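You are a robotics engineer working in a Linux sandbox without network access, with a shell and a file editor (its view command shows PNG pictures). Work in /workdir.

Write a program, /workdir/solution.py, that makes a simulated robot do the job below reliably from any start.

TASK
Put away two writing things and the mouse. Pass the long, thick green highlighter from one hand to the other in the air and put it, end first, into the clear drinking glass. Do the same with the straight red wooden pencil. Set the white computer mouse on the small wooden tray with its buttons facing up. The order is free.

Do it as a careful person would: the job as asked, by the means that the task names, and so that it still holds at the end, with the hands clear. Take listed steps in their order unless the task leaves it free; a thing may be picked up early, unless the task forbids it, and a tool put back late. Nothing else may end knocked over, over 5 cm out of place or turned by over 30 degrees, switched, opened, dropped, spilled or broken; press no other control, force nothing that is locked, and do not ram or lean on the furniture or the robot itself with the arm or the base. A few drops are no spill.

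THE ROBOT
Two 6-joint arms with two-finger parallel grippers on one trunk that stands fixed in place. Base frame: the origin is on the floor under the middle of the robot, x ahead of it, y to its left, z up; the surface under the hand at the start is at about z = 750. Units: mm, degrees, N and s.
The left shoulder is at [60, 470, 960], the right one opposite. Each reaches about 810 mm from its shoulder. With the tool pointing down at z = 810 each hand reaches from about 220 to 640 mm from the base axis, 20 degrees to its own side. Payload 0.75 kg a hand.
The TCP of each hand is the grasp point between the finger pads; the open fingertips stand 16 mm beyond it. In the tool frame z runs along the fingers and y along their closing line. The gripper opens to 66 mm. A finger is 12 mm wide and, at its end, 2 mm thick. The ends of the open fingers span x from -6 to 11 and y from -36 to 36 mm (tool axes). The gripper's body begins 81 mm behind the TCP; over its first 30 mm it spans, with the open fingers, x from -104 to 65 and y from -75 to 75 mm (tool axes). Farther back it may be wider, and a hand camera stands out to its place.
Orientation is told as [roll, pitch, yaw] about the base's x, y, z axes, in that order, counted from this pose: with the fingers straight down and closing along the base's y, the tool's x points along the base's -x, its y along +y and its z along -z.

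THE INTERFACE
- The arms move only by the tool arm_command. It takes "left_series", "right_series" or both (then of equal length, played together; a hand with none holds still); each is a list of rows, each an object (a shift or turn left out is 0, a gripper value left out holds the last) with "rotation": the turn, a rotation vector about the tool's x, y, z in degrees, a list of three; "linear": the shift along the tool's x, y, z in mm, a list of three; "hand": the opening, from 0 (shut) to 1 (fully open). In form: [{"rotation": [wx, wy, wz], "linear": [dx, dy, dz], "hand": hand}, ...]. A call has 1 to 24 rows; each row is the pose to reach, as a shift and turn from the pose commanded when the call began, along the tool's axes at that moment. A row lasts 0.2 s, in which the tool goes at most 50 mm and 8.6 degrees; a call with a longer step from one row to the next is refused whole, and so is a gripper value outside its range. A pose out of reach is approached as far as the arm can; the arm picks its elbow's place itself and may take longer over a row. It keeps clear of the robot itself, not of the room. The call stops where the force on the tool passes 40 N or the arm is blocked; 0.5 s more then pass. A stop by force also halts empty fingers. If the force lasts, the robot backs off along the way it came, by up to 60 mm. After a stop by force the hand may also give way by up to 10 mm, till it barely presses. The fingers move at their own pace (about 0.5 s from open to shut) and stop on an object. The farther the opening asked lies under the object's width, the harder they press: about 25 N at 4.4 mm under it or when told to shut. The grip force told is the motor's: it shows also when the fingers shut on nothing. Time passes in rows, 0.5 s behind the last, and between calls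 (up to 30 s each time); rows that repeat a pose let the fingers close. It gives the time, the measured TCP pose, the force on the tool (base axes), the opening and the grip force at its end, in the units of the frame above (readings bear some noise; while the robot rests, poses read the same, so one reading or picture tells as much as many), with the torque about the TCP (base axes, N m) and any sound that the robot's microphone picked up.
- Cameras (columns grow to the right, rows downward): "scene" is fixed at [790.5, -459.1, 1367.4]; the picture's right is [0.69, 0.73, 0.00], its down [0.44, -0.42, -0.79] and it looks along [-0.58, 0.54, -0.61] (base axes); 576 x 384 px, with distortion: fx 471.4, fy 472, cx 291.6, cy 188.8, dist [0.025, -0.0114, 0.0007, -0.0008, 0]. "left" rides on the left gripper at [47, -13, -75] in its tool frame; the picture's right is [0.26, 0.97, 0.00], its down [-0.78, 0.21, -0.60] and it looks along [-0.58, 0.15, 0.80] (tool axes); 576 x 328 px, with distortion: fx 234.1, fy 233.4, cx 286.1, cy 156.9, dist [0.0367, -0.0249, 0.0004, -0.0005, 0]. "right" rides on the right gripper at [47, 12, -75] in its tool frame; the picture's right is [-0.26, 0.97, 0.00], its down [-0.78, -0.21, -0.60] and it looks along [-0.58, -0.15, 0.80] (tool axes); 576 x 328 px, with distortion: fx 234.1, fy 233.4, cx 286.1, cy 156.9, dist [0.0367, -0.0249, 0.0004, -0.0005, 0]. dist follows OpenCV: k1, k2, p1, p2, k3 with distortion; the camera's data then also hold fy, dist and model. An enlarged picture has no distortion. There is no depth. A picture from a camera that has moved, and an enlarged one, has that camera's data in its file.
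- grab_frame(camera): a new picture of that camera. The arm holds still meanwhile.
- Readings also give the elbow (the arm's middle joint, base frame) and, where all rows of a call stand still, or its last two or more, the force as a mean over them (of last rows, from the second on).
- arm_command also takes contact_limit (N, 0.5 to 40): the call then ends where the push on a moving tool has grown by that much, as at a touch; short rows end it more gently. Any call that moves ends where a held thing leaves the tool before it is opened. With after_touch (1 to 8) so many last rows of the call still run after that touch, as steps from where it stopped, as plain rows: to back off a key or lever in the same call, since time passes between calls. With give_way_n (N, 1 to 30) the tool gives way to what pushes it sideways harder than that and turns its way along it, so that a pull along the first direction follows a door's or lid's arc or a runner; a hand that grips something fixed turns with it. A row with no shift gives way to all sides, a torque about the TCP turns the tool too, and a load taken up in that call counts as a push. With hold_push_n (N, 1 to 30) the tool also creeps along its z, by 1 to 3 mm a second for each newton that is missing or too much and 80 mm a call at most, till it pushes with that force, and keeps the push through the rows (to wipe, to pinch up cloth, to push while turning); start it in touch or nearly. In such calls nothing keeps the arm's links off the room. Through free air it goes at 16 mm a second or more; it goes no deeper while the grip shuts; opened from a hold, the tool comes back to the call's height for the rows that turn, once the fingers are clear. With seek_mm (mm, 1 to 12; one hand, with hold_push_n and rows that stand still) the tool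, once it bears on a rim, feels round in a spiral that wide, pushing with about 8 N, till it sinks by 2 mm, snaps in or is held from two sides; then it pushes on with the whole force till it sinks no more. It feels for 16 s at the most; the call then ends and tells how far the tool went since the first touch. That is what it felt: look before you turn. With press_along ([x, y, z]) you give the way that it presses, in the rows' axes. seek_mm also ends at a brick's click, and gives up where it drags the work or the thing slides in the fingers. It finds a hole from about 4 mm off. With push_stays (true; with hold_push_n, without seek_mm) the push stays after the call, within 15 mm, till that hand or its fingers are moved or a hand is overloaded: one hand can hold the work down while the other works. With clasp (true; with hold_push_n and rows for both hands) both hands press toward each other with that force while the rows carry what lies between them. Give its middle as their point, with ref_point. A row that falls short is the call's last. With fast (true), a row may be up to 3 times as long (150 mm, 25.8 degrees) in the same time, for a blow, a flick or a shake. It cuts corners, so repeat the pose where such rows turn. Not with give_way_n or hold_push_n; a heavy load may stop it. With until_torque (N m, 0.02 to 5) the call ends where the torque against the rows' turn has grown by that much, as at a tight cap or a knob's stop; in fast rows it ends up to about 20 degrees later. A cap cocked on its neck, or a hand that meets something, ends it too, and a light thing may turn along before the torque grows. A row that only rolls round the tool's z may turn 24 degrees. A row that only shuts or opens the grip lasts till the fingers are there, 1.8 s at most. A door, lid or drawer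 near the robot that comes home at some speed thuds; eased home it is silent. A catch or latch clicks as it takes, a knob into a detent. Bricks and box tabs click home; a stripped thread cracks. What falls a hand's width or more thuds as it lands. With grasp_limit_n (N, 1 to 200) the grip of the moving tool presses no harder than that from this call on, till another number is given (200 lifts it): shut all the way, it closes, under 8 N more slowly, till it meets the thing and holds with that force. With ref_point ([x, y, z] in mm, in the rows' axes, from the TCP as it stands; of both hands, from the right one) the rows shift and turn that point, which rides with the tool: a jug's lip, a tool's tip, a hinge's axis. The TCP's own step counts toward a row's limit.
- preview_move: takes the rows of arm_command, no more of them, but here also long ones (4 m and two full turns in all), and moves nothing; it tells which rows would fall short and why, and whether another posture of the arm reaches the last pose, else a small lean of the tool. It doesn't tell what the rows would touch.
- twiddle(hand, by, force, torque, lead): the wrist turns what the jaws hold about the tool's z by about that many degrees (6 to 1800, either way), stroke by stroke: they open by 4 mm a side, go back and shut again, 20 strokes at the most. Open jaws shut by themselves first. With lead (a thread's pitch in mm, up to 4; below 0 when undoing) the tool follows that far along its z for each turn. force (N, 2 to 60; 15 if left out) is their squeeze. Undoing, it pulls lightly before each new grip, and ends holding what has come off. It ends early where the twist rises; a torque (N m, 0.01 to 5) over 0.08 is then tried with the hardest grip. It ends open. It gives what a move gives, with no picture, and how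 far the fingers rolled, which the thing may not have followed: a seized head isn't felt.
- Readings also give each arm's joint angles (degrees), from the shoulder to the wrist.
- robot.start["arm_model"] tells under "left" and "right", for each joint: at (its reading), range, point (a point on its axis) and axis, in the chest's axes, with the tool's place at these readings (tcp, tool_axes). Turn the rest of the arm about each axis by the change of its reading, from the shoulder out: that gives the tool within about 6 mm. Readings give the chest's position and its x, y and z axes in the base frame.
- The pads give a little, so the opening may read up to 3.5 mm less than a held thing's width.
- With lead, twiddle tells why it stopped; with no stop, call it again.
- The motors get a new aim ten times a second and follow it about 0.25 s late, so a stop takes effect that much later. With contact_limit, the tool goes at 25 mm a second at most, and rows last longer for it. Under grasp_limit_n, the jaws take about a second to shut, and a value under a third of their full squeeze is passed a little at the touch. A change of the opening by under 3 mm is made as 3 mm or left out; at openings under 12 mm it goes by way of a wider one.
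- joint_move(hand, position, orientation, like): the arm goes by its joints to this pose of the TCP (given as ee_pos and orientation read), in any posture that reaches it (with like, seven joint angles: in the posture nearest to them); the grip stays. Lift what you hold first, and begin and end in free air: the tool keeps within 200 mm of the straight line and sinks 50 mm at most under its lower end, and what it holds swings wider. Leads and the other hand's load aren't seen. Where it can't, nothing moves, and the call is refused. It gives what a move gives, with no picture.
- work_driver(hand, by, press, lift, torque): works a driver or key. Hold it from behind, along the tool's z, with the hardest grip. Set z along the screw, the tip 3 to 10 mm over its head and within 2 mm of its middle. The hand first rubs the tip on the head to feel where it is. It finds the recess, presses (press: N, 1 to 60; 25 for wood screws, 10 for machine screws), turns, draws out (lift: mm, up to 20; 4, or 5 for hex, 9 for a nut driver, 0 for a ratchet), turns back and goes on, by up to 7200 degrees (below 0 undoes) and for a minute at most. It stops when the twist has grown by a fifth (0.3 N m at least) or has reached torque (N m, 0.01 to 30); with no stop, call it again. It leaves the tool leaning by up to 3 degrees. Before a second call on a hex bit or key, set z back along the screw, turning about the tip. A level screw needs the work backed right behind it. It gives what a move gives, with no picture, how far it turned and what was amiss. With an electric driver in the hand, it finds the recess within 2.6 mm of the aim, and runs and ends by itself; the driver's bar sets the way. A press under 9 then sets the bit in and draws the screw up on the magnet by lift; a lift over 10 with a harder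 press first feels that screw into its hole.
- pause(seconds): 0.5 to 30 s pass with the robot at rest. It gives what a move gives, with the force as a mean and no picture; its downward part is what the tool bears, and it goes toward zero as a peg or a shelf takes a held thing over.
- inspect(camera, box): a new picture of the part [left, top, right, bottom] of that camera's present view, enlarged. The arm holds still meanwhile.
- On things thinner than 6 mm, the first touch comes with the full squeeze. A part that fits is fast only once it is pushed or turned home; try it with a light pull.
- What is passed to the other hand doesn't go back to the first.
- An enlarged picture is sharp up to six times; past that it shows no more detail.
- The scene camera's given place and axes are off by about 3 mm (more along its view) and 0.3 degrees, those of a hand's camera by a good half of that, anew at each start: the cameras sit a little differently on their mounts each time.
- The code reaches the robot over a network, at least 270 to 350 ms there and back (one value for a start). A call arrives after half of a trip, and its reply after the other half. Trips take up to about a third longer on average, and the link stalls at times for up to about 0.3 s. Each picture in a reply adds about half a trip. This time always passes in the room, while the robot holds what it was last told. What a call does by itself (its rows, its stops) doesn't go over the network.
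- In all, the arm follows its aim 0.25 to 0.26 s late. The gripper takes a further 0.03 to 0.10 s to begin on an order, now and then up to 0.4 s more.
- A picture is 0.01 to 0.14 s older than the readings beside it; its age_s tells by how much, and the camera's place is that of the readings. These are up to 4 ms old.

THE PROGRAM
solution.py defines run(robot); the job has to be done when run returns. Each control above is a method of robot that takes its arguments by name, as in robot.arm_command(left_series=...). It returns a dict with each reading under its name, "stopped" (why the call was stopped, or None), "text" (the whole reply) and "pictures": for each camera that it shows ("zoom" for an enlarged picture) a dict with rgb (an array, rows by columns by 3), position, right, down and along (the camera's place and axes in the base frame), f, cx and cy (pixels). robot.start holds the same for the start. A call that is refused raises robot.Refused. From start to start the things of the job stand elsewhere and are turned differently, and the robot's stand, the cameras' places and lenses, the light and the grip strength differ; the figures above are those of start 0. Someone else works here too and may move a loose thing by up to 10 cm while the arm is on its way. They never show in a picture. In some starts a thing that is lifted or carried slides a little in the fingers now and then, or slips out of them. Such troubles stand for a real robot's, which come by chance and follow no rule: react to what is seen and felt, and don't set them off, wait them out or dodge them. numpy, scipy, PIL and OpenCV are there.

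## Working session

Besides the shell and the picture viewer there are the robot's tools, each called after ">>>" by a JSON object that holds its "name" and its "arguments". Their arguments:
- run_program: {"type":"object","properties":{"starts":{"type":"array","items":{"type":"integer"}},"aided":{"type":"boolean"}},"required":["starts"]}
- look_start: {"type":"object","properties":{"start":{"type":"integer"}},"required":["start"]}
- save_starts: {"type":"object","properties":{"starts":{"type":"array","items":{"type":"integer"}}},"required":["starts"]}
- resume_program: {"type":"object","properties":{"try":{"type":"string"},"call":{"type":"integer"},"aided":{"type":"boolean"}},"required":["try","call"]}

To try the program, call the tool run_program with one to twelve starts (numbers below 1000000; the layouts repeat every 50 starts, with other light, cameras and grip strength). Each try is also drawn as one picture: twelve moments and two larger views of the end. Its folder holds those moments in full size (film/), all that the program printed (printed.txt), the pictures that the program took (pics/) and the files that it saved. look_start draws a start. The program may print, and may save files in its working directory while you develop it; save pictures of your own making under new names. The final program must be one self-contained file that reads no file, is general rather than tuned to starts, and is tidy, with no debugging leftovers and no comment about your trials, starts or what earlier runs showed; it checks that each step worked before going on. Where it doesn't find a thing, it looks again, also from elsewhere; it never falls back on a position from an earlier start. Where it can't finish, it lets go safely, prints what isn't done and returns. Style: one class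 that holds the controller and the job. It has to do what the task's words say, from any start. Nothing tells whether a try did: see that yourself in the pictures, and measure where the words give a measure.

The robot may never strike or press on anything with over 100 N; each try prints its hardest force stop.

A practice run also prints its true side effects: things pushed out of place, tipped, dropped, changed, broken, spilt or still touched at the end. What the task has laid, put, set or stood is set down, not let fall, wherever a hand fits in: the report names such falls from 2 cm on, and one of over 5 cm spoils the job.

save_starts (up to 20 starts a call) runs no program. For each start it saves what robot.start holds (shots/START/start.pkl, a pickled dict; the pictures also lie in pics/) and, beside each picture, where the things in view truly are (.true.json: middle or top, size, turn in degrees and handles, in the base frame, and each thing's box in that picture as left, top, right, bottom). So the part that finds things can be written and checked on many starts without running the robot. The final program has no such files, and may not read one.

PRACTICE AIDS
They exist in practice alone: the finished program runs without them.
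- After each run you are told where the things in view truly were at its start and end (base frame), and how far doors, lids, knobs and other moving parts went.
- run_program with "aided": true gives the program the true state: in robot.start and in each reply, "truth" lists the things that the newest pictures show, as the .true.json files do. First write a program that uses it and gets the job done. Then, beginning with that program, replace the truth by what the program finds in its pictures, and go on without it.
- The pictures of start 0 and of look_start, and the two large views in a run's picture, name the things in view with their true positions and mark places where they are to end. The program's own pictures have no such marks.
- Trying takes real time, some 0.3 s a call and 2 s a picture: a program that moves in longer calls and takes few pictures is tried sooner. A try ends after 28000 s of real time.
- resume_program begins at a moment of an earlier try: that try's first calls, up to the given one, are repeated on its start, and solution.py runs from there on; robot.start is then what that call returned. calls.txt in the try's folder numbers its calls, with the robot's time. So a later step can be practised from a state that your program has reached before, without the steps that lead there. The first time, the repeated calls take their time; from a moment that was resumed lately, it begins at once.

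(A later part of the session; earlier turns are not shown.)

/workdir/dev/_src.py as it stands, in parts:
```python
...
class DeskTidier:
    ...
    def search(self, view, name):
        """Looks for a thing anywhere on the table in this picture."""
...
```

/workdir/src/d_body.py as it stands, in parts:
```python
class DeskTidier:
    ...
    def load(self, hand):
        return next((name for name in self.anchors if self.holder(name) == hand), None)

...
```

```bash
cd /workdir && cat src/g_job.py; cat dev/tail.py; cat dev/s.py; cat build.sh
```

```text
    def verify(self, names, cameras):
        """Measures the named things anew, allowing for a nudge or a slide. Raises if one of them isn't seen."""
        missing = list(names)
        for leeway in (1, 3):
            for name in missing:
                self.loosen(name, leeway * np.array(SLID if self.holder(name) else NUDGED))
            seen = self.confirm(names, cameras)
            missing = [name for name in missing if name not in seen]
            if not missing:
                return
            self.note(self.robot.pause(seconds=0.5))
            self.check_grips()
        raise RuntimeError(f"the {missing[0]} is not where it was expected")

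    # ------------------------------------------------------------ picking up and setting down

    @staticmethod
    def grasps(name):
        """Tool poses in the frame of a lying thing, with the fingertips on the table, and what their tilt costs."""
        thing = THINGS[name]
        rolls = (0, -5, 5, -11, 11) if name in PENS else (0,)
        for (flip, x), pitch, roll in itertools.product(zip((0, 180), thing.grips), (0, -10, 10, -21, 21, -32, 32), rolls):
            axes = turn(0, 0, flip) @ turn(roll, 0, 0) @ turn(0, pitch, 0) @ DOWN
            rise = (block((-6, 6), (-thing.opening / 2 - 2, thing.opening / 2 + 2), [0]) @ axes[2]).max()
            tips = np.array([x, 0, 0]) + axes[:, 2] * (rise - thing.lift) / axes[2, 2]
            yield abs(pitch) / 16 + abs(roll) / 4, frame(tips - axes @ (PAD[0], 0, FINGERTIP), axes)

    def plan_grasp(self, name, hands, onward_cost):
        """The best hand and grasp for a lying thing, counting what is to be done with it afterwards."""
        obstacles = {hand: self.obstacles(hand, [name, other(hand)]) for hand in hands}

        def cost(option):
            hand, grasp = option
            total = sum(self.cost(hand, raised(self.pose(name) @ grasp, height), obstacles[hand],
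                                  THINGS[name].opening, least_gap=3) for height in (0, HOVER)) / 2
            return total + onward_cost(hand, inv(grasp)) if total < np.inf else total

        best = self.cheapest([(tilt, (hand, grasp)) for hand in hands for tilt, grasp in self.grasps(name)], cost)
        if best is None:
            raise RuntimeError(f"the {name} can't be grasped where it lies")
        return best

    def take(self, name, hand):
        """Checks that the fingers have shut on the thing, which lines it up between them."""
        self.grip(hand, 0)
        if not -5.5 < self.width(hand) - THINGS[name].girth < 3:
            raise RuntimeError(f"the {hand} hand missed the {name}")
        in_tool = inv(self.pose(hand)) @ self.pose(name)
        along, across = in_tool[:3, 0] * (1, 0, 1), np.array([0, np.copysign(1, in_tool[1, 1]), 0])
        along /= norm(along)
        self.attach(name, hand, frame(in_tool[:3, 3] * (1, 0, 1), np.c_[along, across, np.cross(along, across)]),
                    PAD, GRIPPED)

    def pick(self, name, hand, grasp):
        self.park(other(hand))
        self.open_wide(hand)
        self.travel(hand, raised(self.pose(name) @ grasp, HOVER))
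        self.verify([name], [hand])
        self.grip(hand, THINGS[name].opening)
        for height, tolerance in ((22, 1.5), (5, 1.2)):
            self.slide(hand, raised(self.pose(name) @ grasp, height), tolerance)
            self.verify([name], [hand])
        self.slide(hand, raised(self.pose(name) @ grasp, -3 if name in PENS else 1))
        self.take(name, hand)
        self.withdraw(hand, CARRY)
        self.verify([name], [hand])

    def release(self, name, spread):
        """Opens the fingers a little; the thing stays about where it is."""
        hand, pose = self.holder(name), self.pose(name)
        self.lay(name, pose, spread)
        self.grip(hand, THINGS[name].loose)

    def rest_cost(self, hand, in_tool, rest, obstacles):
        return sum(self.cost(hand, raised(rest @ inv(in_tool), height), obstacles) for height in (0, CARRY)) / 2

    def set_aside(self, name):
        """Sets a held thing down on a free part of the table that both hands reach."""
        hand, in_tool, thing = self.holder(name), self.in_tool(name), THINGS[name]
        self.park(other(hand))
        obstacles = self.obstacles(hand)
        leans = [(0, 0), (0, 180), (12, 180), (24, 180)] if name in PENS else [(0, 0)]
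        end = self.far_end(name) if name in PENS else np.eye(4)
        options = []
        for x, y, yaw, (pitch, roll) in itertools.product((340, 375, 410, 445), range(-120, 121, 30), range(0, 360, 30), leans):
            rest = frame(axes=turn(0, 0, yaw) @ turn(0, pitch, 0) @ turn(roll, 0, 0)) @ inv(end)
            rest[:3, 3] = x, y, TABLE + thing.lift + rest[2, 3]
            far = max(norm(rest[:2, 3] - arm.shoulder[:2]) for arm in self.arms.values())
            options.append((max(0, far - 560) / 15 + pitch / 4 + norm(rest[:3, 3] - self.spot(name)) / 200, rest))
        rest = self.cheapest(options, lambda rest: self.rest_cost(hand, in_tool, rest, obstacles))
        if rest is None:
            raise RuntimeError(f"there is no free place for the {name}")
        self.travel(hand, raised(rest @ inv(in_tool), CARRY))
        self.slide(hand, raised(rest @ inv(self.in_tool(name)), -1), pace=5)
        self.release(name, LYING)
        self.withdraw(hand, 70)
        self.lay(name, lying(name, rest))

    # ------------------------------------------------------------ the mouse

    def seats(self):
        return [self.pose("tray") @ frame((0, 0, TRAY_SEAT), turn(0, 0, flip)) for flip in (0, 180)]

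    def seat_costs(self, hand, in_tool):
        obstacles = self.obstacles(hand, ["mouse", "tray", other(hand)])
        return [self.rest_cost(hand, in_tool, seat, obstacles) for seat in self.seats()]

    def put_mouse(self):
        """Sets the mouse on the tray; or on the table between the hands, where the same hand can't reach both."""
        self.find("tray")
        if not self.holder("mouse"):
            self.find("mouse")
            onward = lambda hand, in_tool: min(*self.seat_costs(hand, in_tool), RELAY_COST)
            self.pick("mouse", *self.plan_grasp("mouse", HANDS, onward))
        hand = self.holder("mouse")
        costs = self.seat_costs(hand, self.in_tool("mouse"))
        if min(costs) == np.inf:
            return self.set_aside("mouse")
        aim = lambda height: raised(self.seats()[np.argmin(costs)] @ inv(self.in_tool("mouse")), height)
        self.travel(hand, aim(CARRY - TRAY_SEAT))
        self.verify(["mouse", "tray"], [hand, "scene"])
        self.slide(hand, aim(10), 1.5)
        self.verify(["mouse", "tray"], [hand, "scene"])
        self.slide(hand, aim(0), pace=4)
        self.release("mouse", SEATED)
        self.withdraw(hand, 70)
        self.check_home("mouse", hand)

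    # ------------------------------------------------------------ the pens

    def far_end(self, name, in_tool=None):
        """A frame at the end of a held pen that is far from the fingers, in the pen's own; x leads out of the pen."""
        in_tool = self.in_tool(name) if in_tool is None else in_tool
        out = np.sign(in_tool[:3, 0] @ (in_tool[:3, 3] - PAD)) * np.array([1, 0, 0])
        up = np.cross(out, in_tool[1, :3])
        up /= norm(up)
        return frame(out * THINGS[name].length / 2, np.c_[out, np.cross(up, out), up])

    def plan_meeting(self, name):
        """Where the giving hand holds the pen out, and the taking hand's pose in the pen's frame."""
        giver, end, in_tool = self.holder(name), self.far_end(name), self.in_tool(name)
        taker, side = other(giver), np.sign(self.arms[giver].shoulder[1])
        around = self.obstacles(giver, [taker])
        below = np.vstack([place(self.pose(each), THINGS[each].cloud)[:, :2] for each in ("glass", "tray") if each in self.anchors])
        options = []
        for x, y, height, yaw, roll, twist in itertools.product(
                (370, 330, 410), (-90, -40, 10, 60, 110), (125, 165, 210), (-90, -70, -110, -50, -130), (-45, -20, 0, 20, 45), (-90, 90)):
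            pen = frame((x, y * side, TABLE + height), turn(0, 0, yaw * side) @ turn(roll, 0, 0)) @ inv(end)
            clasp = end @ frame((-THINGS[name].stub, 0, 0), turn(twist, 0, 0) @ turn(0, -135, 0)) @ frame(-PAD)
            if (pen @ clasp)[2, 2] < 0.1:
                free = cdist(place(pen, THINGS[name].cloud[::9])[:, :2], below).min()
                options.append((abs(x - 370) / 80 + abs(y + 40) / 100 + height / 60 + max(0, 45 - free) / 15, (pen, clasp)))

        def cost(option):
            pen, clasp = option
            q = self.posture(giver, pen @ inv(in_tool))
            if q is None or self.posture(taker, pen @ clasp) is None:
                return np.inf
            obstacles = self.obstacles(taker, [name], q)
            return (self.cost(giver, pen @ inv(in_tool), around, least_gap=15)
                    + max(self.cost(taker, pen @ clasp @ frame((0, 0, -back)), obstacles, FULL_OPENING, least_gap=10)
                          for back in (0, BACK_OFF)))

        return self.cheapest(options, cost)

    def hand_over(self, name):
        giver = self.holder(name)
        taker = other(giver)
        self.park(taker)
        plan = self.plan_meeting(name)
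        if plan is None:
            self.set_aside(name)
            raise RuntimeError(f"the {name} can't be passed the way it is held")
        meeting, clasp = plan
        aim = lambda back: self.pose(name) @ clasp @ frame((0, 0, -back))
        self.open_wide(taker)
        self.travel(giver, meeting @ inv(self.in_tool(name)))
        self.verify([name], [giver, "scene"])
        self.travel(taker, aim(BACK_OFF))
        for back in (22, 0, 0):
            self.verify([name], [taker, giver])
            self.slide(taker, aim(back), 1.5)
        self.take(name, taker)
        self.takers[name] = taker
        self.grip(giver, 45)
        self.slide(giver, self.pose(giver) @ frame((0, 0, -BACK_OFF)))
        self.verify([name], [giver, taker])
        self.park(giver)

    def ways_in(self, name):
        """Frames for a pen's lower end, from the foot of the glass, with costs for little room and little lean."""
        radius, glass = THINGS[name].girth / 2, self.spot("glass")
        others = [place(self.pose(pen), THINGS[pen].cloud) - glass for pen in PENS if pen in self.done and pen in self.anchors]
        for azimuth, aside, half in itertools.product(range(0, 360, 30), (0, -14, 14, -19, 19), (14, 7)):
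            lean = np.degrees(np.arctan2(2 * half, GLASS_TOP - GLASS_FLOOR))
            way = frame(axes=turn(0, 0, azimuth)) @ frame((-half, aside, GLASS_FLOOR + 2), turn(0, 90 + lean, 0))
            line_ = place(way, block(np.linspace(-THINGS[name].length, 0, 40), [0], [0]))
            walls = min(FLOOR_BORE + 3, TOP_BORE - 2) - np.hypot(half, aside)
            gap = min([walls] + [cdist(line_, cloud).min() for cloud in others]) - radius
            if gap > 0:
                for spin in range(0, 360, 30):
                    yield max(0, 11 - gap) / 2 + (20 - lean) / 8, way @ frame(axes=turn(spin, 0, 0))

    def plan_insertion(self, name, hand, in_tool):
        """The best frame for the pen's lower end, from the foot of the glass, or None."""
        obstacles = self.obstacles(hand, [name, other(hand)])
        tool = lambda way, back: frame(self.spot("glass")) @ way @ frame((-back, 0, 0)) @ inv(in_tool @ self.far_end(name, in_tool))
        return self.cheapest(self.ways_in(name), lambda way: sum(
            self.cost(hand, tool(way, back), obstacles, THINGS[name].loose, least_gap=2) for back in (0, OVER_RIM)) / 2)

    def insert(self, name):
        hand, end = self.holder(name), self.far_end(name)
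        way = self.plan_insertion(name, hand, self.in_tool(name))
        if way is None:
            self.set_aside(name)
            raise RuntimeError(f"the {name} can't be put into the glass the way it is held")
        aim = lambda back: frame(self.spot("glass")) @ way @ frame((-back, 0, 0)) @ inv(self.in_tool(name) @ end)
        self.park(other(hand))
        self.travel(hand, aim(OVER_RIM))
        points = [place(aim(back) @ self.in_tool(name), THINGS[name].cloud) for back in (0, OVER_RIM)]
        self.watch(other(hand), self.spot("glass") + (0, 0, 65), name, np.vstack([place(self.pose("glass"), GLASS_RIM), *points]))
        for back, tolerance in ((OVER_RIM - 20, 2.5), (12, 2.5), (0, None)):
            self.verify([name, "glass"], [other(hand), "scene"])
            self.slide(hand, aim(back), tolerance)
        self.release(name, LEANING)
        self.slide(hand, self.pose(hand) @ frame((0, 0, -BACK_OFF)))
        self.check_home(name, other(hand))

    def put_pen(self, name):
        """Picks a pen up, passes it to the other hand unless that has had it already, and puts it into the glass."""
        self.find("glass")
        if not self.holder(name):
            self.find(name)
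            if name in self.takers:
                hands = [self.takers[name]]
                onward = lambda hand, in_tool: np.inf if self.plan_insertion(name, hand, in_tool) is None else 0
            else:
                hands = HANDS
                onward = lambda hand, in_tool: max(0, norm(self.arms[other(hand)].shoulder - self.spot("glass")) - 650) / 8
            self.pick(name, *self.plan_grasp(name, hands, onward))
        if name not in self.takers:
            self.hand_over(name)
        self.insert(name)

    # ------------------------------------------------------------ checking and recovering

    def home_poses(self, name):
        """The poses in which a thing may rest where it is to end."""
        if name == "mouse":
            return self.seats()
        radius = THINGS[name].girth / 2
        lean = np.degrees(np.arctan2(FLOOR_BORE + TOP_BORE - 2 * radius - 4, GLASS_TOP - GLASS_FLOOR))
        middle = frame((radius + 2 - FLOOR_BORE, 0, GLASS_FLOOR + radius / 2), turn(0, lean - 90, 0)) @ frame((THINGS[name].length / 2, 0, 0))
        return [frame(self.spot("glass"), turn(0, 0, azimuth)) @ middle @ frame(axes=turn(0, 0, flip))
                for azimuth in range(0, 360, 30) for flip in (0, 180)]

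    def is_home(self, name):
        pose = inv(self.pose(HOMES[name])) @ self.pose(name)
        if name == "mouse":
            return abs(pose[0, 3]) < 15 and abs(pose[1, 3]) < 13 and abs(pose[0, 0]) > 0.95 and pose[2, 2] > 0.96
        low, high = sorted(place(pose, block(np.array([-1, 1]) * THINGS[name].length / 2, [0], [0])), key=lambda end: end[2])
        if not low[2] < 35 < GLASS_TOP < high[2]:
            return False
        mouth = low + (high - low) * (GLASS_TOP - low[2]) / (high[2] - low[2])
        return max(norm(low[:2]), norm(mouth[:2])) < TOP_BORE + 4

    def seen_home(self, name, view):
        self.anchors.pop(name, None)
        self.loosen(HOMES[name], NUDGED)
        self.absorb(view, self.anchors)
        spread = SEATED if name == "mouse" else LEANING
        return self.adopt(view, name, self.home_poses(name), spread, least_sight=0.4) and self.is_home(name)

    def check_home(self, name, hand):
        """Counts a thing as done only if a picture shows it resting in its place. Looks from several sides."""
        home = HOMES[name]
        self.done.discard(name)

        def views():
            yield self.picture(hand)
            for each in HANDS:
                self.park(each)
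            yield self.view_of("scene", home)
            nearest = min(HANDS, key=lambda each: norm(self.arms[each].shoulder - self.spot(home)))
            for aside in (0, 35, -35):
                yield self.survey(nearest, self.spot(home) + (0, 0, 40), aside, 60)

        if not any(self.seen_home(name, view) for view in views()):
            self.anchors.pop(name, None)
            raise RuntimeError(f"the {name} is not seen at the {home}")
        self.done.add(name)

    def back_away(self, hand):
        """Takes a hand without a load away from the things; it first lets go of whatever it has shut on."""
        if self.reading[hand + "_grip_force"] > 3:
            self.grip(hand, self.width(hand) + 12)
        if norm(self.spot(hand) - self.parking(hand)[:3, 3]) > 40:
            if not self.attempt(self.slide, hand, self.pose(hand) @ frame((0, 0, -BACK_OFF))):
                self.withdraw(hand, BACK_OFF)

    def recover(self):
        free = [hand for hand in HANDS if not self.load(hand)]
        for step, hand in itertools.product((self.back_away, self.park), free):
            self.attempt(step, hand)

    def attempt(self, step, *arguments):
        """Runs a step, and tells whether it went through."""
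        try:
            step(*arguments)
            return True
        except (RuntimeError, self.robot.Refused) as trouble:
            print(trouble)
            return False

    def work(self):
        self.attempt(self.prepare)
        for name in HOMES:
            for _ in range(ATTEMPTS):
                if name in self.done:
                    break
                if not (self.attempt(self.put_mouse) if name == "mouse" else self.attempt(self.put_pen, name)):
                    self.recover()
            if self.holder(name):
                self.attempt(self.set_aside, name)
        for hand in HANDS:
            self.attempt(self.park, hand)
        left = [name for name in HOMES if name not in self.done]
        print("Not done: " + ", ".join(left) if left else "All three things are put away.")


def run(robot):
    DeskTidier(robot).work()


# ======== development only ========
import pickle, time, traceback
np.set_printoptions(suppress=True, precision=1, linewidth=220)
_NAME={'highlighter':'highlighter','pencil':'pencil','drinking glass':'glass','computer mouse':'mouse','wooden tray':'tray'}
class _Tap:
    def __init__(s, r): s.r=r; s.start=r.start; s.Refused=r.Refused; s.n=0; s.log=[('start',{},r.start)]; s.truth={}; s.t=0
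    def __getattr__(s, k):
        def f(**kw):
            s.n+=1; rep=getattr(s.r,k)(**kw); s.t=rep.get('time',s.t)
            s.log.append((k,kw,{a:b for a,b in rep.items() if a!='pictures'}))
            for t in rep.get('truth') or []:
                if t['name'] in _NAME: s.truth[_NAME[t['name']]]=t
            if rep.get('stopped'): _say('STOP',rep['stopped'])
            return rep
        return f
_L=open('dbg.txt','w'); _S=Record(tap=None,depth=0)
def _say(*a): print('[%d %.0fs]'%(_S.tap.n,_S.tap.t),*a,file=_L,flush=True)
def _wrap(name, after):
    if not hasattr(DeskTidier,name): return
    f=getattr(DeskTidier,name)
    def g(self,*a,**k):
        t=time.process_time()
        try: r=f(self,*a,**k)
        except Exception as e: _say('  !!',name,[x for x in a if isinstance(x,str)],e); raise
        after(self,r,time.process_time()-t,*a,**k); return r
    setattr(DeskTidier,name,g)
def _moved(tag):
    def g(s,r,t,hand,pose,*a,**k):
        _say(tag,hand,pose[:3,3],'miss',(s.spot(hand)-pose[:3,3]),between(pose,s.pose(hand))[3:],'q',s.arms[hand].q.round().astype(int),'w',s.width(hand),'F',s.reading[hand+'_ft_force'],'cpu %.1f'%t)
    return g
for _n in ('travel','slide'): _wrap(_n,_moved(_n))
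_wrap('send',lambda s,r,t,hand,aims: None)
_wrap('grip',lambda s,r,t,h,w:_say('grip',h,w,'->',s.width(h),s.reading[h+'_grip_force']))
_develop=develop
def develop(p):
    v=_develop(p); v.rgb=p['rgb']; v.first=None
    if p.get('dist') is not None: v.rgb=cv2.undistort(p['rgb'],np.array([[v.focal[0],0,v.centre[0]],[0,v.focal[1],v.centre[1]],[0,0,1]]),np.array(p['dist']))
    return v
def _matched(s,f,t,v,names):
    if v.first is None or (len(names)==1 and f.score>v.first.score):
        v.first=f; im=v.rgb[:,:,::-1].copy()
        for e in f.edges:
            for u,q in zip(e.where,e.quality): cv2.circle(im,(int(u[0]*8),int(u[1]*8)),6,(255,255,0) if q>.3 else (0,0,255),-1,cv2.LINE_AA,3)
        cv2.imwrite('fit_%03d.jpg'%_S.tap.n,im)
_wrap('match',_matched)
_absorb=DeskTidier.absorb
def absorb(s,v,names):
    names=list(names); rel=lambda n:place(inv(s.pose(v.camera)) if v.camera in HANDS else np.eye(4),s.spot(n))
    b={n:rel(n) for n in names if n not in HANDS}; v.first=None; r=_absorb(s,v,names); f=v.first
    _say('  see',v.camera,'sur %.0f'%f.surprise if f else '',' '.join('%s %.2f%s'%(n[:4],x,'' if n in HANDS else str(rel(n)-b[n]) if n in r else ' REJ') for n,x in sorted(f.support.items())) if f else '')
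    for n in r:
        if n in s.anchors and s.holder(n):
            p=s.in_tool(n); t=_S.tap.truth.get(n)
            _say('     held',n[:4],p[:3,3],'ang %.1f'%np.degrees(np.arctan2(p[2,0],p[0,0])),('map-truth',s.spot(n)+s.pose(n)[:3,2]*10.5*(n=='mouse')-t['centre']) if t else '')
    return r
DeskTidier.absorb=absorb
_wrap('adopt',lambda s,r,t,v,n,g,*a,**k:_say('  adopt',n,v.camera,r,g[0][:3,3],'sup %.2f'%v.first.support.get(n,0),(s.spot(n),s.pose(n)[:3,0].round(2).tolist()) if r else ''))
_wrap('prepare',lambda s,r,t:_say('CAL',[(s.mean[s.slots[h,'joints']],s.mean[s.slots[h,'lens']][:3]) for h in HANDS],{n[:4]:s.spot(n)[:2] for n in s.anchors},'cpu %.0f'%t))
for _n in ('pick','hand_over','insert','set_aside','recover','find','put_mouse','check_home','verify','plan_meeting','plan_grasp'):
    _wrap(_n,lambda s,r,t,*a,_n=_n,**k:_n=='verify' or _say('DONE',_n,[x for x in a if isinstance(x,str)],'cpu %.0f'%t))
_wrap('attach',lambda s,r,t,n,h,*a:_say('  attach',n,h,s.in_tool(n)[:3,3],s.in_tool(n)[:3,0].round(2).tolist()))
def run(robot):
    _S.tap=_Tap(robot)
    try:
        job=DeskTidier(_S.tap); job.work()
    except Exception:
        _say(traceback.format_exc()); print(traceback.format_exc()[-600:])
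    pickle.dump(_S.tap.log,open('log.pkl','wb'))
"""summary of anomalies: s.py RUN [starts]"""
import sys,glob,re,numpy as np
run=sys.argv[1]
ds=sorted(glob.glob(f'/workdir/runs/{int(run):03d}_start*'),key=lambda d:int(d.split('start')[1]))
for d in ds:
    if sys.argv[2:] and d.split('start')[1] not in sys.argv[2:]: continue
    print('==',d.split('/')[-1]); last={}; cal=False
    for l in open(d+'/dbg.txt'):
        l=l.rstrip(); tag=l[:l.find(']')+1]
        if 'CAL' in l: cal=True
        nums=lambda t:np.array(re.findall(r'-?\d+\.?\d*',t),float)
        if '!!' in l:
            m=l.split('] ',2)[-1]
            if last.get('err')!=(tag,m): print(l[:170])
            last['err']=(tag,m)
        elif 'STOP' in l or 'Traceback' in l or 'Error' in l or 'set_aside' in l or 'NOTE' in l: print(l[:200])
        elif ' attach ' in l: last[l.split('attach ')[1][:4]]=None
        elif ' held ' in l:
            n=l.split('held ')[1][:4]; v=nums(l.split('held ')[1].split("('map")[0])
            p=last.get(n)
            if p is not None:
                da=(v[3]-p[3]+180)%360-180
                if np.abs(v[:3]-p[:3]).max()>3 or abs(da)>4: print(tag,'slid',n,(v[:3]-p[:3]).round(1),'%.0f deg'%da)
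            last[n]=v
        elif '] slide ' in l:
            v=nums(l.split('miss')[1].split('q')[0])
            if np.abs(v[:3]).max()>4: print(l[:170])
        elif ' see ' in l and cal:
            m=re.search(r'sur (\d+)',l)
            if m and int(m[1])>20: print(l[:190])
        elif ' adopt ' in l and cal and ' True ' in l and not re.search(r'\] +adopt (highlighter|pencil|mouse) (left|right) ',l): print(l[:150])
#!/bin/bash
cd /workdir; cat src/[a-g]_*.py > solution.py; [ "$1" = final ] || cat dev/tail.py >> solution.py; python3 -m py_compile solution.py
```

>>> {"name": "run_program", "arguments": {"starts": [1,13,27,14,17,18], "aided": true}}

```text
start 1: the program ran to its end; ended at 739 s after 373 calls; force stops 1, the hardest at 40 N; side effects: none; picture: runs/013_start1/film.png
truly, at the start (base frame, mm): highlighter middle [346.0, 266.0, 758.0], turned 4.0 degrees; drinking glass middle [393.0, -76.0, 796.0], turned 66.0 degrees; pencil middle [377.0, 142.0, 754.0], turned -174.0 degrees; computer mouse middle [386.0, 39.0, 761.0], turned -112.0 degrees; wooden tray middle [368.0, -214.0, 756.0], turned 155.0 degrees; menu mouse button middle [411.0, 14.0, 761.0], slid to -0.0 (shut 0.0, open 1.0); main mouse button middle [421.0, 39.0, 761.0], slid to -0.0 (shut 0.0, open 1.0); sponge middle [590.0, -200.0, 766.0]; cassette middle [565.0, 200.0, 756.0], turned -87.0 degrees; patch lead plug middle [531.0, 307.0, 755.0], turned -11.0 degrees; recorder stop key middle [605.0, 326.0, 806.0], slid to -0.0 (shut 0.0, open 3.0); recorder forward key middle [605.0, 353.0, 806.0], slid to -0.0 (shut 0.0, open 3.0)
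truly, at the end (base frame, mm): highlighter middle [411.0, 35.0, 758.0], turned -60.0 degrees; drinking glass middle [393.0, -76.0, 796.0], turned 66.0 degrees; pencil middle [416.0, -80.0, 830.0], turned 176.0 degrees; computer mouse middle [337.0, 29.0, 761.0], turned 179.0 degrees; wooden tray middle [368.0, -214.0, 756.0], turned 155.0 degrees; patch lead middle [543.0, 429.0, 753.0]; recorder record key middle [605.0, 434.0, 806.0], slid to -0.0 (shut 0.0, open 3.0); recorder play key middle [605.0, 407.0, 806.0], slid to -0.0 (shut 0.0, open 3.0); patch lead plug middle [547.0, 548.0, 755.0], turned -171.0 degrees; recorder rewind key middle [605.0, 380.0, 806.0], slid to -0.0 (shut 0.0, open 3.0); recorder forward key middle [605.0, 353.0, 806.0], slid to -0.0 (shut 0.0, open 3.0); patch lead plug middle [531.0, 307.0, 755.0], turned -11.0 degrees; recorder stop key middle [605.0, 326.0, 806.0], slid to -0.0 (shut 0.0, open 3.0)
truly, parts that move: menu mouse button slides from 0 (shut) to 1 (open) mm: -0 at the start, -0 to -0 on the way, -0 at the end; main mouse button slides from 0 (shut) to 1 (open) mm: -0 at the start, -0 to -0 on the way, -0 at the end; recorder stop key slides from 0 (shut) to 3 (open) mm: -0 at the start, -0 to -0 on the way, -0 at the end; recorder forward key slides from 0 (shut) to 3 (open) mm: -0 at the start, -0 to -0 on the way, -0 at the end; recorder record key slides from 0 (shut) to 3 (open) mm: -0 at the start, -0 to -0 on the way, -0 at the end; recorder play key slides from 0 (shut) to 3 (open) mm: -0 at the start, -0 to -0 on the way, -0 at the end; recorder rewind key slides from 0 (shut) to 3 (open) mm: -0 at the start, -0 to -0 on the way, -0 at the end; scroll wheel turns from 0 (shut) to 360 (open) degrees: -0 at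 the start, -0 to -0 on the way, -0 at the end
the left arm fell short of its aim
the left arm fell short of its aim
the left arm fell short of its aim
the left arm fell short of its aim
the right arm fell short of its aim
the right arm fell short of its aim
the right arm fell short of its aim
the right arm fell short of its aim
the right arm fell short of its aim
the right arm fell short of its aim
the right arm fell short of its aim
the right arm fell short of its aim
the right arm fell short of its aim
the right arm fell short of its aim
the right arm fell short of its aim
the right arm fell short of its aim
Not done: mouse, highlighter

start 13: the program ran to its end; ended at 236 s after 168 calls; force stops 0; side effects: none; picture: runs/013_start13/film.png
truly, at the start (base frame, mm): highlighter middle [472.0, 371.0, 758.0], turned 120.0 degrees; drinking glass middle [483.0, -3.0, 796.0], turned 147.0 degrees; pencil middle [340.0, 243.0, 754.0], turned 170.0 degrees; computer mouse middle [343.0, 113.0, 761.0], turned -127.0 degrees; wooden tray middle [339.0, -128.0, 756.0], turned 42.0 degrees; menu mouse button middle [361.0, 83.0, 761.0], slid to -0.0 (shut 0.0, open 1.0); scroll wheel middle [365.0, 96.0, 763.0], turned to -0.0 degrees (shut 0.0, open 360.0); main mouse button middle [377.0, 104.0, 761.0], slid to -0.0 (shut 0.0, open 1.0); recorder forward key middle [605.0, 353.0, 806.0], slid to -0.0 (shut 0.0, open 3.0); recorder rewind key middle [605.0, 380.0, 806.0], slid to -0.0 (shut 0.0, open 3.0); recorder stop key middle [605.0, 326.0, 806.0], slid to -0.0 (shut 0.0, open 3.0); recorder play key middle [605.0, 407.0, 806.0], slid to -0.0 (shut 0.0, open 3.0); recorder record key middle [605.0, 434.0, 806.0], slid to -0.0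 (shut 0.0, open 3.0); patch lead plug middle [531.0, 307.0, 755.0], turned -11.0 degrees; patch lead middle [543.0, 429.0, 753.0]; recorder lid middle [677.0, 380.0, 808.0], turned to -0.0 degrees (shut 0.0, open 95.0)
truly, at the end (base frame, mm): highlighter middle [472.0, 371.0, 758.0], turned 120.0 degrees; drinking glass middle [483.0, -3.0, 796.0], turned 147.0 degrees; pencil middle [363.0, 177.0, 754.0], turned 171.0 degrees; computer mouse middle [347.0, 106.0, 761.0], turned -127.0 degrees; wooden tray middle [339.0, -128.0, 756.0], turned 42.0 degrees; patch lead middle [543.0, 429.0, 753.0]; recorder record key middle [605.0, 434.0, 806.0], slid to -0.0 (shut 0.0, open 3.0); recorder play key middle [605.0, 407.0, 806.0], slid to -0.0 (shut 0.0, open 3.0); patch lead plug middle [547.0, 548.0, 755.0], turned -171.0 degrees; recorder rewind key middle [605.0, 380.0, 806.0], slid to -0.0 (shut 0.0, open 3.0); recorder forward key middle [605.0, 353.0, 806.0], slid to -0.0 (shut 0.0, open 3.0); patch lead plug middle [531.0, 307.0, 755.0], turned -11.0 degrees; recorder stop key middle [605.0, 326.0, 806.0], slid to -0.0 (shut 0.0, open 3.0)
truly, parts that move: menu mouse button slides from 0 (shut) to 1 (open) mm: -0 at the start, -0 to -0 on the way, -0 at the end; scroll wheel turns from 0 (shut) to 360 (open) degrees: -0 at the start, -0 to -0 on the way, 0 at the end; main mouse button slides from 0 (shut) to 1 (open) mm: -0 at the start, -0 to -0 on the way, -0 at the end; recorder forward key slides from 0 (shut) to 3 (open) mm: -0 at the start, -0 to -0 on the way, -0 at the end; recorder rewind key slides from 0 (shut) to 3 (open) mm: -0 at the start, -0 to -0 on the way, -0 at the end; recorder stop key slides from 0 (shut) to 3 (open) mm: -0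 at the start, -0 to -0 on the way, -0 at the end; recorder play key slides from 0 (shut) to 3 (open) mm: -0 at the start, -0 to -0 on the way, -0 at the end; recorder record key slides from 0 (shut) to 3 (open) mm: -0 at the start, -0 to -0 on the way, -0 at the end
there is no free place for the mouse
there is no free place for the mouse
there is no free place for the mouse
there is no free place for the mouse
there is no free place for the mouse
there is no free place for the mouse
there is no free place for the mouse
there is no free place for the mouse
the highlighter is not where it was expected
the highlighter is not where it was expected
the highlighter is not where it was expected
the highlighter is not where it was expected
the highlighter is not where it was expected
the highlighter is not where it was expected
the highlighter is not where it was expected
the pencil is not where it was expected
the pencil is not where it was expected
the pencil is not where it was expected
the pencil is not where it was expected
the pencil is not where it was expected
the pencil is not where it was expected
the pencil is not where it was expected
Not done: mouse, highlighter, pencil

start 27: the program ran to its end; ended at 772 s after 400 calls; force stops 0; side effects: none; picture: runs/013_start27/film.png
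truly, at the start (base frame, mm): highlighter middle [487.0, 197.0, 758.0], turned -87.0 degrees; drinking glass middle [526.0, -110.0, 796.0], turned -1.0 degrees; pencil middle [377.0, 292.0, 754.0], turned 40.0 degrees; computer mouse middle [377.0, 78.0, 761.0], turned -107.0 degrees; wooden tray middle [373.0, -119.0, 756.0], turned -131.0 degrees; main mouse button middle [412.0, 81.0, 761.0], slid to -0.0 (shut 0.0, open 1.0); scroll wheel middle [404.0, 70.0, 763.0], turned to -0.0 degrees (shut 0.0, open 360.0); menu mouse button middle [404.0, 55.0, 761.0], slid to -0.0 (shut 0.0, open 1.0); patch lead plug middle [581.0, 307.0, 755.0], turned -11.0 degrees; cassette middle [615.0, 200.0, 756.0], turned -87.0 degrees; recorder stop key middle [655.0, 326.0, 806.0], slid to -0.0 (shut 0.0, open 3.0); recorder forward key middle [655.0, 353.0, 806.0], slid to -0.0 (shut 0.0, open 3.0); recorder rewind key middle [655.0, 380.0, 806.0], slid to -0.0 (shut 0.0, open 3.0); recorder play key middle [655.0, 407.0, 806.0], slid to -0.0 (shut 0.0, open 3.0); patch lead middle [593.0, 429.0, 753.0]; recorder record key middle [655.0, 434.0, 806.0], slid to -0.0 (shut 0.0, open 3.0)
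truly, at the end (base frame, mm): highlighter middle [460.0, 7.0, 758.0], turned 179.0 degrees; drinking glass middle [526.0, -110.0, 796.0], turned -1.0 degrees; pencil middle [340.0, 62.0, 753.0], turned -1.0 degrees; computer mouse middle [338.0, 1.0, 761.0], turned -91.0 degrees; wooden tray middle [373.0, -119.0, 756.0], turned -131.0 degrees; patch lead middle [593.0, 429.0, 753.0]; patch lead plug middle [597.0, 548.0, 755.0], turned -171.0 degrees; recorder record key middle [655.0, 434.0, 806.0], slid to -0.0 (shut 0.0, open 3.0)
truly, parts that move: main mouse button slides from 0 (shut) to 1 (open) mm: -0 at the start, -0 to -0 on the way, -0 at the end; scroll wheel turns from 0 (shut) to 360 (open) degrees: -0 at the start, -0 to -0 on the way, -0 at the end; menu mouse button slides from 0 (shut) to 1 (open) mm: -0 at the start, -0 to -0 on the way, -0 at the end; recorder stop key slides from 0 (shut) to 3 (open) mm: -0 at the start, -0 to -0 on the way, -0 at the end; recorder forward key slides from 0 (shut) to 3 (open) mm: -0 at the start, -0 to -0 on the way, -0 at the end; recorder rewind key slides from 0 (shut) to 3 (open) mm: -0 at the start, -0 to -0 on the way, -0 at the end; recorder play key slides from 0 (shut) to 3 (open) mm: -0 at the start, -0 to -0 on the way, -0 at the end; recorder record key slides from 0 (shut) to 3 (open) mm: -0 at the start, -0 to -0 on the way, -0 at the end
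the left arm fell short of its aim
the right arm fell short of its aim
the right arm fell short of its aim
the right arm fell short of its aim
the right arm fell short of its aim
the right arm fell short of its aim
the right arm fell short of its aim
the right arm fell short of its aim
the right arm fell short of its aim
the right arm fell short of its aim
the right arm fell short of its aim
the right arm fell short of its aim
the right arm fell short of its aim
the right arm fell short of its aim
the right arm fell short of its aim
the right arm fell short of its aim
the right arm fell short of its aim
the right arm fell short of its aim
the right arm fell short of its aim
the right arm fell short of its aim
the right arm fell short of its aim
the right arm fell short of its aim
Not done: mouse, highlighter, pencil

start 14: the program ran to its end; ended at 574 s after 320 calls; force stops 0; side effects: none; picture: runs/013_start14/film.png
truly, at the start (base frame, mm): highlighter middle [454.0, 330.0, 758.0], turned 143.0 degrees; drinking glass middle [489.0, -177.0, 796.0], turned -8.0 degrees; pencil middle [376.0, 192.0, 754.0], turned 176.0 degrees; computer mouse middle [428.0, 68.0, 761.0], turned 132.0 degrees; wooden tray middle [350.0, -148.0, 756.0], turned -32.0 degrees; main mouse button middle [412.0, 36.0, 761.0], slid to -0.0 (shut 0.0, open 1.0); scroll wheel middle [407.0, 49.0, 763.0], turned to -0.0 degrees (shut 0.0, open 360.0); menu mouse button middle [395.0, 56.0, 761.0], slid to -0.0 (shut 0.0, open 1.0); cassette middle [565.0, 200.0, 756.0], turned -87.0 degrees; patch lead plug middle [531.0, 307.0, 755.0], turned -11.0 degrees; recorder stop key middle [605.0, 326.0, 806.0], slid to -0.0 (shut 0.0, open 3.0); recorder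 forward key middle [605.0, 353.0, 806.0], slid to -0.0 (shut 0.0, open 3.0); recorder rewind key middle [605.0, 380.0, 806.0], slid to -0.0 (shut 0.0, open 3.0); sponge middle [590.0, -200.0, 766.0]; recorder play key middle [605.0, 407.0, 806.0], slid to -0.0 (shut 0.0, open 3.0); patch lead middle [543.0, 429.0, 753.0]
truly, at the end (base frame, mm): highlighter middle [497.0, -192.0, 820.0], turned 121.0 degrees; drinking glass middle [489.0, -177.0, 796.0], turned -8.0 degrees; pencil middle [483.0, -153.0, 832.0], turned -52.0 degrees; computer mouse middle [428.0, 68.0, 761.0], turned 132.0 degrees; wooden tray middle [350.0, -148.0, 756.0], turned -32.0 degrees; patch lead middle [543.0, 429.0, 753.0]; recorder record key middle [605.0, 434.0, 806.0], slid to -0.0 (shut 0.0, open 3.0); recorder play key middle [605.0, 407.0, 806.0], slid to -0.0 (shut 0.0, open 3.0); patch lead plug middle [547.0, 548.0, 755.0], turned -171.0 degrees; recorder rewind key middle [605.0, 380.0, 806.0], slid to -0.0 (shut 0.0, open 3.0); recorder forward key middle [605.0, 353.0, 806.0], slid to -0.0 (shut 0.0, open 3.0); patch lead plug middle [531.0, 307.0, 755.0], turned -11.0 degrees; recorder stop key middle [605.0, 326.0, 806.0], slid to -0.0 (shut 0.0, open 3.0)
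truly, parts that move: main mouse button slides from 0 (shut) to 1 (open) mm: -0 at the start, -0 to -0 on the way, -0 at the end; scroll wheel turns from 0 (shut) to 360 (open) degrees: -0 at the start, -0 to -0 on the way, -0 at the end; menu mouse button slides from 0 (shut) to 1 (open) mm: -0 at the start, -0 to -0 on the way, -0 at the end; recorder stop key slides from 0 (shut) to 3 (open) mm: -0 at the start, -0 to -0 on the way, -0 at the end; recorder forward key slides from 0 (shut) to 3 (open) mm: -0 at the start, -0 to -0 on the way, -0 at the end; recorder rewind key slides from 0 (shut) to 3 (open) mm: -0 at the start, -0 to -0 on the way, -0 at the end; recorder play key slides from 0 (shut) to 3 (open) mm: -0 at the start, -0 to -0 on the way, -0 at the end; recorder record key slides from 0 (shut) to 3 (open) mm: -0 at the start, -0 to -0 on the way, -0 at the end
the right arm fell short of its aim
the right arm fell short of its aim
the right arm fell short of its aim
the right arm fell short of its aim
the right arm fell short of its aim
the right arm fell short of its aim
the right arm fell short of its aim
the highlighter is not where it was expected
the right arm fell short of its aim
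the right arm fell short of its aim
the right arm fell short of its aim
Not done: mouse

start 17: the program ran to its end; ended at 623 s after 339 calls; force stops 1, the hardest at 40 N; side effects: none; picture: runs/013_start17/film.png
truly, at the start (base frame, mm): highlighter middle [402.0, 310.0, 758.0], turned -97.0 degrees; drinking glass middle [475.0, -184.0, 796.0], turned -175.0 degrees; pencil middle [285.0, 257.0, 754.0], turned -84.0 degrees; computer mouse middle [452.0, 49.0, 761.0], turned 101.0 degrees; wooden tray middle [346.0, -72.0, 756.0], turned -175.0 degrees; main mouse button middle [423.0, 30.0, 761.0], slid to -0.0 (shut 0.0, open 1.0); menu mouse button middle [417.0, 56.0, 761.0], slid to -0.0 (shut 0.0, open 1.0); patch lead plug middle [531.0, 307.0, 755.0], turned -11.0 degrees; recorder stop key middle [605.0, 326.0, 806.0], slid to -0.0 (shut 0.0, open 3.0); cassette middle [565.0, 200.0, 756.0], turned -87.0 degrees; recorder forward key middle [605.0, 353.0, 806.0], slid to -0.0 (shut 0.0, open 3.0); recorder rewind key middle [605.0, 380.0, 806.0], slid to -0.0 (shut 0.0, open 3.0); recorder play key middle [605.0, 407.0, 806.0], slid to -0.0 (shut 0.0, open 3.0); recorder record key middle [605.0, 434.0, 806.0], slid to -0.0 (shut 0.0, open 3.0); patch lead middle [543.0, 429.0, 753.0]; recorder lid middle [677.0, 380.0, 808.0], turned to -0.0 degrees (shut 0.0, open 95.0)
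truly, at the end (base frame, mm): highlighter middle [467.0, -172.0, 819.0], turned -61.0 degrees; drinking glass middle [475.0, -184.0, 796.0], turned -175.0 degrees; pencil middle [287.0, 256.0, 754.0], turned -85.0 degrees; computer mouse middle [452.0, 49.0, 761.0], turned 101.0 degrees; wooden tray middle [346.0, -72.0, 756.0], turned -175.0 degrees; patch lead middle [543.0, 429.0, 753.0]; recorder rewind key middle [605.0, 380.0, 806.0], slid to -0.0 (shut 0.0, open 3.0); recorder forward key middle [605.0, 353.0, 806.0], slid to -0.0 (shut 0.0, open 3.0); patch lead plug middle [531.0, 307.0, 755.0], turned -11.0 degrees; recorder stop key middle [605.0, 326.0, 806.0], slid to -0.0 (shut 0.0, open 3.0)
truly, parts that move: main mouse button slides from 0 (shut) to 1 (open) mm: -0 at the start, -0 to -0 on the way, -0 at the end; menu mouse button slides from 0 (shut) to 1 (open) mm: -0 at the start, -0 to -0 on the way, -0 at the end; recorder stop key slides from 0 (shut) to 3 (open) mm: -0 at the start, -0 to -0 on the way, -0 at the end; recorder forward key slides from 0 (shut) to 3 (open) mm: -0 at the start, -0 to -0 on the way, -0 at the end; recorder rewind key slides from 0 (shut) to 3 (open) mm: -0 at the start, -0 to -0 on the way, -0 at the end; recorder play key slides from 0 (shut) to 3 (open) mm: -0 at the start, -0 to -0 on the way, -0 at the end; recorder record key slides from 0 (shut) to 3 (open) mm: -0 at the start, -0 to -0 on the way, -0 at the end; recorder lid turns from 0 (shut) to 95 (open) degrees: -0 at the start, -0 to -0 on the way, -0 at the end
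the left arm fell short of its aim
the left arm fell short of its aim
the left arm fell short of its aim
the left arm fell short of its aim
the left arm fell short of its aim
the left arm fell short of its aim
the left arm fell short of its aim
the right arm fell short of its aim
the right arm fell short of its aim
the pencil is not where it was expected
the pencil is not where it was expected
the pencil is not where it was expected
the pencil is not where it was expected
the pencil is not where it was expected
the pencil is not where it was expected
the pencil is not where it was expected
the left arm fell short of its aim
Not done: mouse, pencil

start 18: the program ran to its end; ended at 599 s after 340 calls; force stops 1, the hardest at 40 N; side effects: none; picture: runs/013_start18/film.png
truly, at the start (base frame, mm): highlighter middle [471.0, 235.0, 758.0], turned 74.0 degrees; drinking glass middle [413.0, -153.0, 796.0], turned -5.0 degrees; pencil middle [309.0, 104.0, 754.0], turned -141.0 degrees; computer mouse middle [314.0, -151.0, 761.0], turned 167.0 degrees; wooden tray middle [360.0, -276.0, 756.0], turned -11.0 degrees; cassette middle [565.0, 150.0, 756.0], turned -87.0 degrees; menu mouse button middle [294.0, -180.0, 761.0], slid to -0.0 (shut 0.0, open 1.0); main mouse button middle [320.0, -186.0, 761.0], slid to -0.0 (shut 0.0, open 1.0); patch lead plug middle [531.0, 257.0, 755.0], turned -11.0 degrees; recorder stop key middle [605.0, 276.0, 806.0], slid to -0.0 (shut 0.0, open 3.0); recorder forward key middle [605.0, 303.0, 806.0], slid to -0.0 (shut 0.0, open 3.0); recorder rewind key middle [605.0, 330.0, 806.0], slid to -0.0 (shut 0.0, open 3.0); recorder play key middle [605.0, 357.0, 806.0], slid to -0.0 (shut 0.0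, open 3.0); patch lead middle [543.0, 379.0, 753.0]; microphone plug middle [676.0, 175.0, 756.0], turned -90.0 degrees; recorder record key middle [605.0, 384.0, 806.0], slid to -0.0 (shut 0.0, open 3.0)
truly, at the end (base frame, mm): highlighter middle [422.0, -166.0, 819.0], turned -57.0 degrees; drinking glass middle [413.0, -153.0, 796.0], turned -5.0 degrees; pencil middle [390.0, -140.0, 833.0], turned 124.0 degrees; computer mouse middle [363.0, -274.0, 768.0], turned -100.0 degrees; wooden tray middle [362.0, -274.0, 756.0], turned -11.0 degrees; menu mouse button middle [393.0, -293.0, 769.0], slid to -0.0 (shut 0.0, open 1.0); scroll wheel middle [391.0, -279.0, 772.0], turned to -0.0 degrees (shut 0.0, open 360.0); main mouse button middle [398.0, -266.0, 770.0], slid to -0.0 (shut 0.0, open 1.0); patch lead middle [543.0, 379.0, 753.0]
truly, parts that move: menu mouse button slides from 0 (shut) to 1 (open) mm: -0 at the start, -0 to -0 on the way, -0 at the end; main mouse button slides from 0 (shut) to 1 (open) mm: -0 at the start, -0 to -0 on the way, -0 at the end; recorder stop key slides from 0 (shut) to 3 (open) mm: -0 at the start, -0 to -0 on the way, -0 at the end; recorder forward key slides from 0 (shut) to 3 (open) mm: -0 at the start, -0 to -0 on the way, -0 at the end; recorder rewind key slides from 0 (shut) to 3 (open) mm: -0 at the start, -0 to -0 on the way, -0 at the end; recorder play key slides from 0 (shut) to 3 (open) mm: -0 at the start, -0 to -0 on the way, -0 at the end; recorder record key slides from 0 (shut) to 3 (open) mm: -0 at the start, -0 to -0 on the way, -0 at the end; scroll wheel turns from 0 (shut) to 360 (open) degrees: -0 at the start, -0 to -0 on the way, -0 at the end
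the left hand missed the highlighter
the right arm fell short of its aim
the right arm fell short of its aim
the right arm fell short of its aim
the pencil is not where it was expected
the left hand missed the pencil
All three things are put away.
```

```bash
cd /workdir && cat > dev/t.py <<'EOF'
"""t.py RUN START pattern : replies whose text matches"""
import sys,pickle,re,numpy as np
np.set_printoptions(suppress=True,precision=1,linewidth=200)
log=pickle.load(open(f'/workdir/runs/{int(sys.argv[1]):03d}_start{sys.argv[2]}/log.pkl','rb'))
n=0
for i,(k,kw,r) in enumerate(log):
    t=r.get('text','')
    if re.search(sys.argv[3],t):
        h='left' if 'left_series' in kw else 'right'
        ls=[l for l in t.split('\n') if re.search(sys.argv[3],l)]
        print(i,k,h,len(kw.get(h+'_series',[])),r.get(h+'_ee_pos'),r.get(h+'_joint angles'),ls[0][:300]); n+=1
        if n>=int(sys.argv[4]): break
EOF
for s in 1 27 14 17 18; do echo == $s; python3 dev/t.py 13 $s "out of reach" 7; done
```

```text
== 1
== 27
== 14
== 17
== 18
```

```bash
cd /workdir && python3 dev/s.py 13 1 | head -30; python3 dev/s.py 13 13 | head -20
```

```text
== 013_start1
[58 109s]   !! send ['left'] the left arm fell short of its aim
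[59 112s] slide left [374.8  43.  828.3] miss [ 0.5 -2.9 14.2] [ 0.8 -1.  -0.1] q [57 37 78 -9 56 35] w 66.0 F [11.4, -17.0, -5.9] cpu 0.0
[71 133s]   !! send ['left'] the left arm fell short of its aim
[72 136s] slide left [376.6  42.5 847.3] miss [ 0.7 -0.6 13.2] [ 1.  -1.  -0.4] q [57 36 77 -9 58 35] w 66.0 F [9.3, -12.4, -5.9] cpu 0.0
[82 155s]   !! send ['left'] the left arm fell short of its aim
[83 157s] slide left [376.2  42.4 845. ] miss [ 1.1 -1.5 14.5] [ 1.1 -0.8 -0.1] q [57 36 77 -9 58 35] w 66.0 F [12.4, -16.2, -5.2] cpu 0.0
[103 189s]   !! send ['left'] the left arm fell short of its aim
[109 203s] DONE set_aside ['mouse'] cpu 0
[122 227s]   !! send ['right'] the right arm fell short of its aim
[123 230s] slide right [339.9  38.2 831.8] miss [-0.3  5.  16.2] [ 0.8 -1.6 -0.1] q [ 61  55  42   0  82 -27] w 66.0 F [2.9, 4.1, -7.0] cpu 0.0
[134 251s]   !! send ['right'] the right arm fell short of its aim
[135 254s] slide right [341.1  36.3 845.5] miss [ 3.9  3.  18.9] [ 0.8 -1.4  0.2] q [ 61  54  40   0  85 -27] w 66.0 F [-2.2, -3.7, -8.8] cpu 0.0
[152 281s] STOP stopped in row 1 (left hand): the force on the tool passed its limit at 40 N (the readings are from after the stop); the commanded pose is now the measured one
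[163 305s]   !! send ['right'] the right arm fell short of its aim
[164 307s] slide right [409.7 -38.8 967. ] miss [-2.1 -1.4 11.6] [-0.1  0.4 -1.1] q [ 33  40  64  60  84 132] w 66.0 F [-3.2, -0.4, -8.2] cpu 0.0
[181 340s]   !! send ['right'] the right arm fell short of its aim
[182 343s] slide right [399.5 -14.  949.9] miss [-0.4  0.1 16.6] [ 0.1  0.7 -1.6] q [ 35  43  61  62  83 131] w 66.0 F [-1.9, 0.5, -8.5] cpu 0.0
[199 375s]   !! send ['right'] the right arm fell short of its aim
[200 378s] slide right [402.3 -15.2 947. ] miss [ 0.9 -0.2 14.4] [ 0.1  0.6 -1. ] q [ 35  44  60  62  83 131] w 66.0 F [-0.8, 0.5, -7.9] cpu 0.0
[213 406s]   !! send ['right'] the right arm fell short of its aim
[214 408s] slide right [409.1 -32.3 956.4] miss [ 1.5 -1.2 14.7] [-0.1  0.5 -1.2] q [ 33  43  61  61  85 132] w 66.0 F [-2.4, -1.2, -8.2] cpu 0.0
[227 437s]   !! send ['right'] the right arm fell short of its aim
[228 439s] slide right [413.  -35.3 965.3] miss [ 2.4 -1.5 16. ] [-0.3  0.6 -1.4] q [ 33  42  59  60  87 133] w 66.0 F [-3.5, 0.0, -7.6] cpu 0.0
[241 467s]   !! send ['right'] the right arm fell short of its aim
[242 469s] slide right [410.2 -32.9 957.1] miss [ 1.3 -0.8 16. ] [-0.1  0.6 -1. ] q [ 33  42  62  61  85 131] w 66.0 F [-4.2, -0.6, -8.8] cpu 0.0
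[255 497s]   !! send ['right'] the right arm fell short of its aim
[256 500s] slide right [410.  -33.8 953.2] miss [ 0.6 -1.4 16.8] [-0.9  0.8 -1.5] q [ 33  42  63  61  84 130] w 66.0 F [-1.2, 1.0, -8.5] cpu 0.0
[261 518s] slide left [398.9  48.8 766.1] miss [4.1 2.5 6.8] [-0.1 -0.2 -0.3] q [ 52  51  64  -3  65 -11] w 15.5 F [-3.3, 3.7, 3.3] cpu 0.0
[263 522s] DONE set_aside ['highlighter'] cpu 1
== 013_start13
[59 105s]   !! set_aside ['mouse'] there is no free place for the mouse
[60 105s]   !! set_aside ['mouse'] there is no free place for the mouse
[61 105s]   !! set_aside ['mouse'] there is no free place for the mouse
[62 105s]   !! set_aside ['mouse'] there is no free place for the mouse
[63 105s]   !! set_aside ['mouse'] there is no free place for the mouse
[64 105s]   !! set_aside ['mouse'] there is no free place for the mouse
[65 105s]   !! set_aside ['mouse'] there is no free place for the mouse
[73 134s]   !! verify [] the highlighter is not where it was expected
[80 141s]   !! verify [] the highlighter is not where it was expected
[87 148s]   !! verify [] the highlighter is not where it was expected
[94 155s]   !! verify [] the highlighter is not where it was expected
[101 162s]   !! verify [] the highlighter is not where it was expected
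[108 168s]   !! verify [] the highlighter is not where it was expected
[115 175s]   !! verify [] the highlighter is not where it was expected
[119 175s]   adopt pencil scene True [358. 176. 754.] sup 1.00 (array([364.1, 175.9, 754. ]), [-0.99, 0.15, -0.0])
[124 187s]   !! verify [] the pencil is not where it was expected
[131 194s]   !! verify [] the pencil is not where it was expected
[138 201s]   !! verify [] the pencil is not where it was expected
[145 208s]   !! verify [] the pencil is not where it was expected
```

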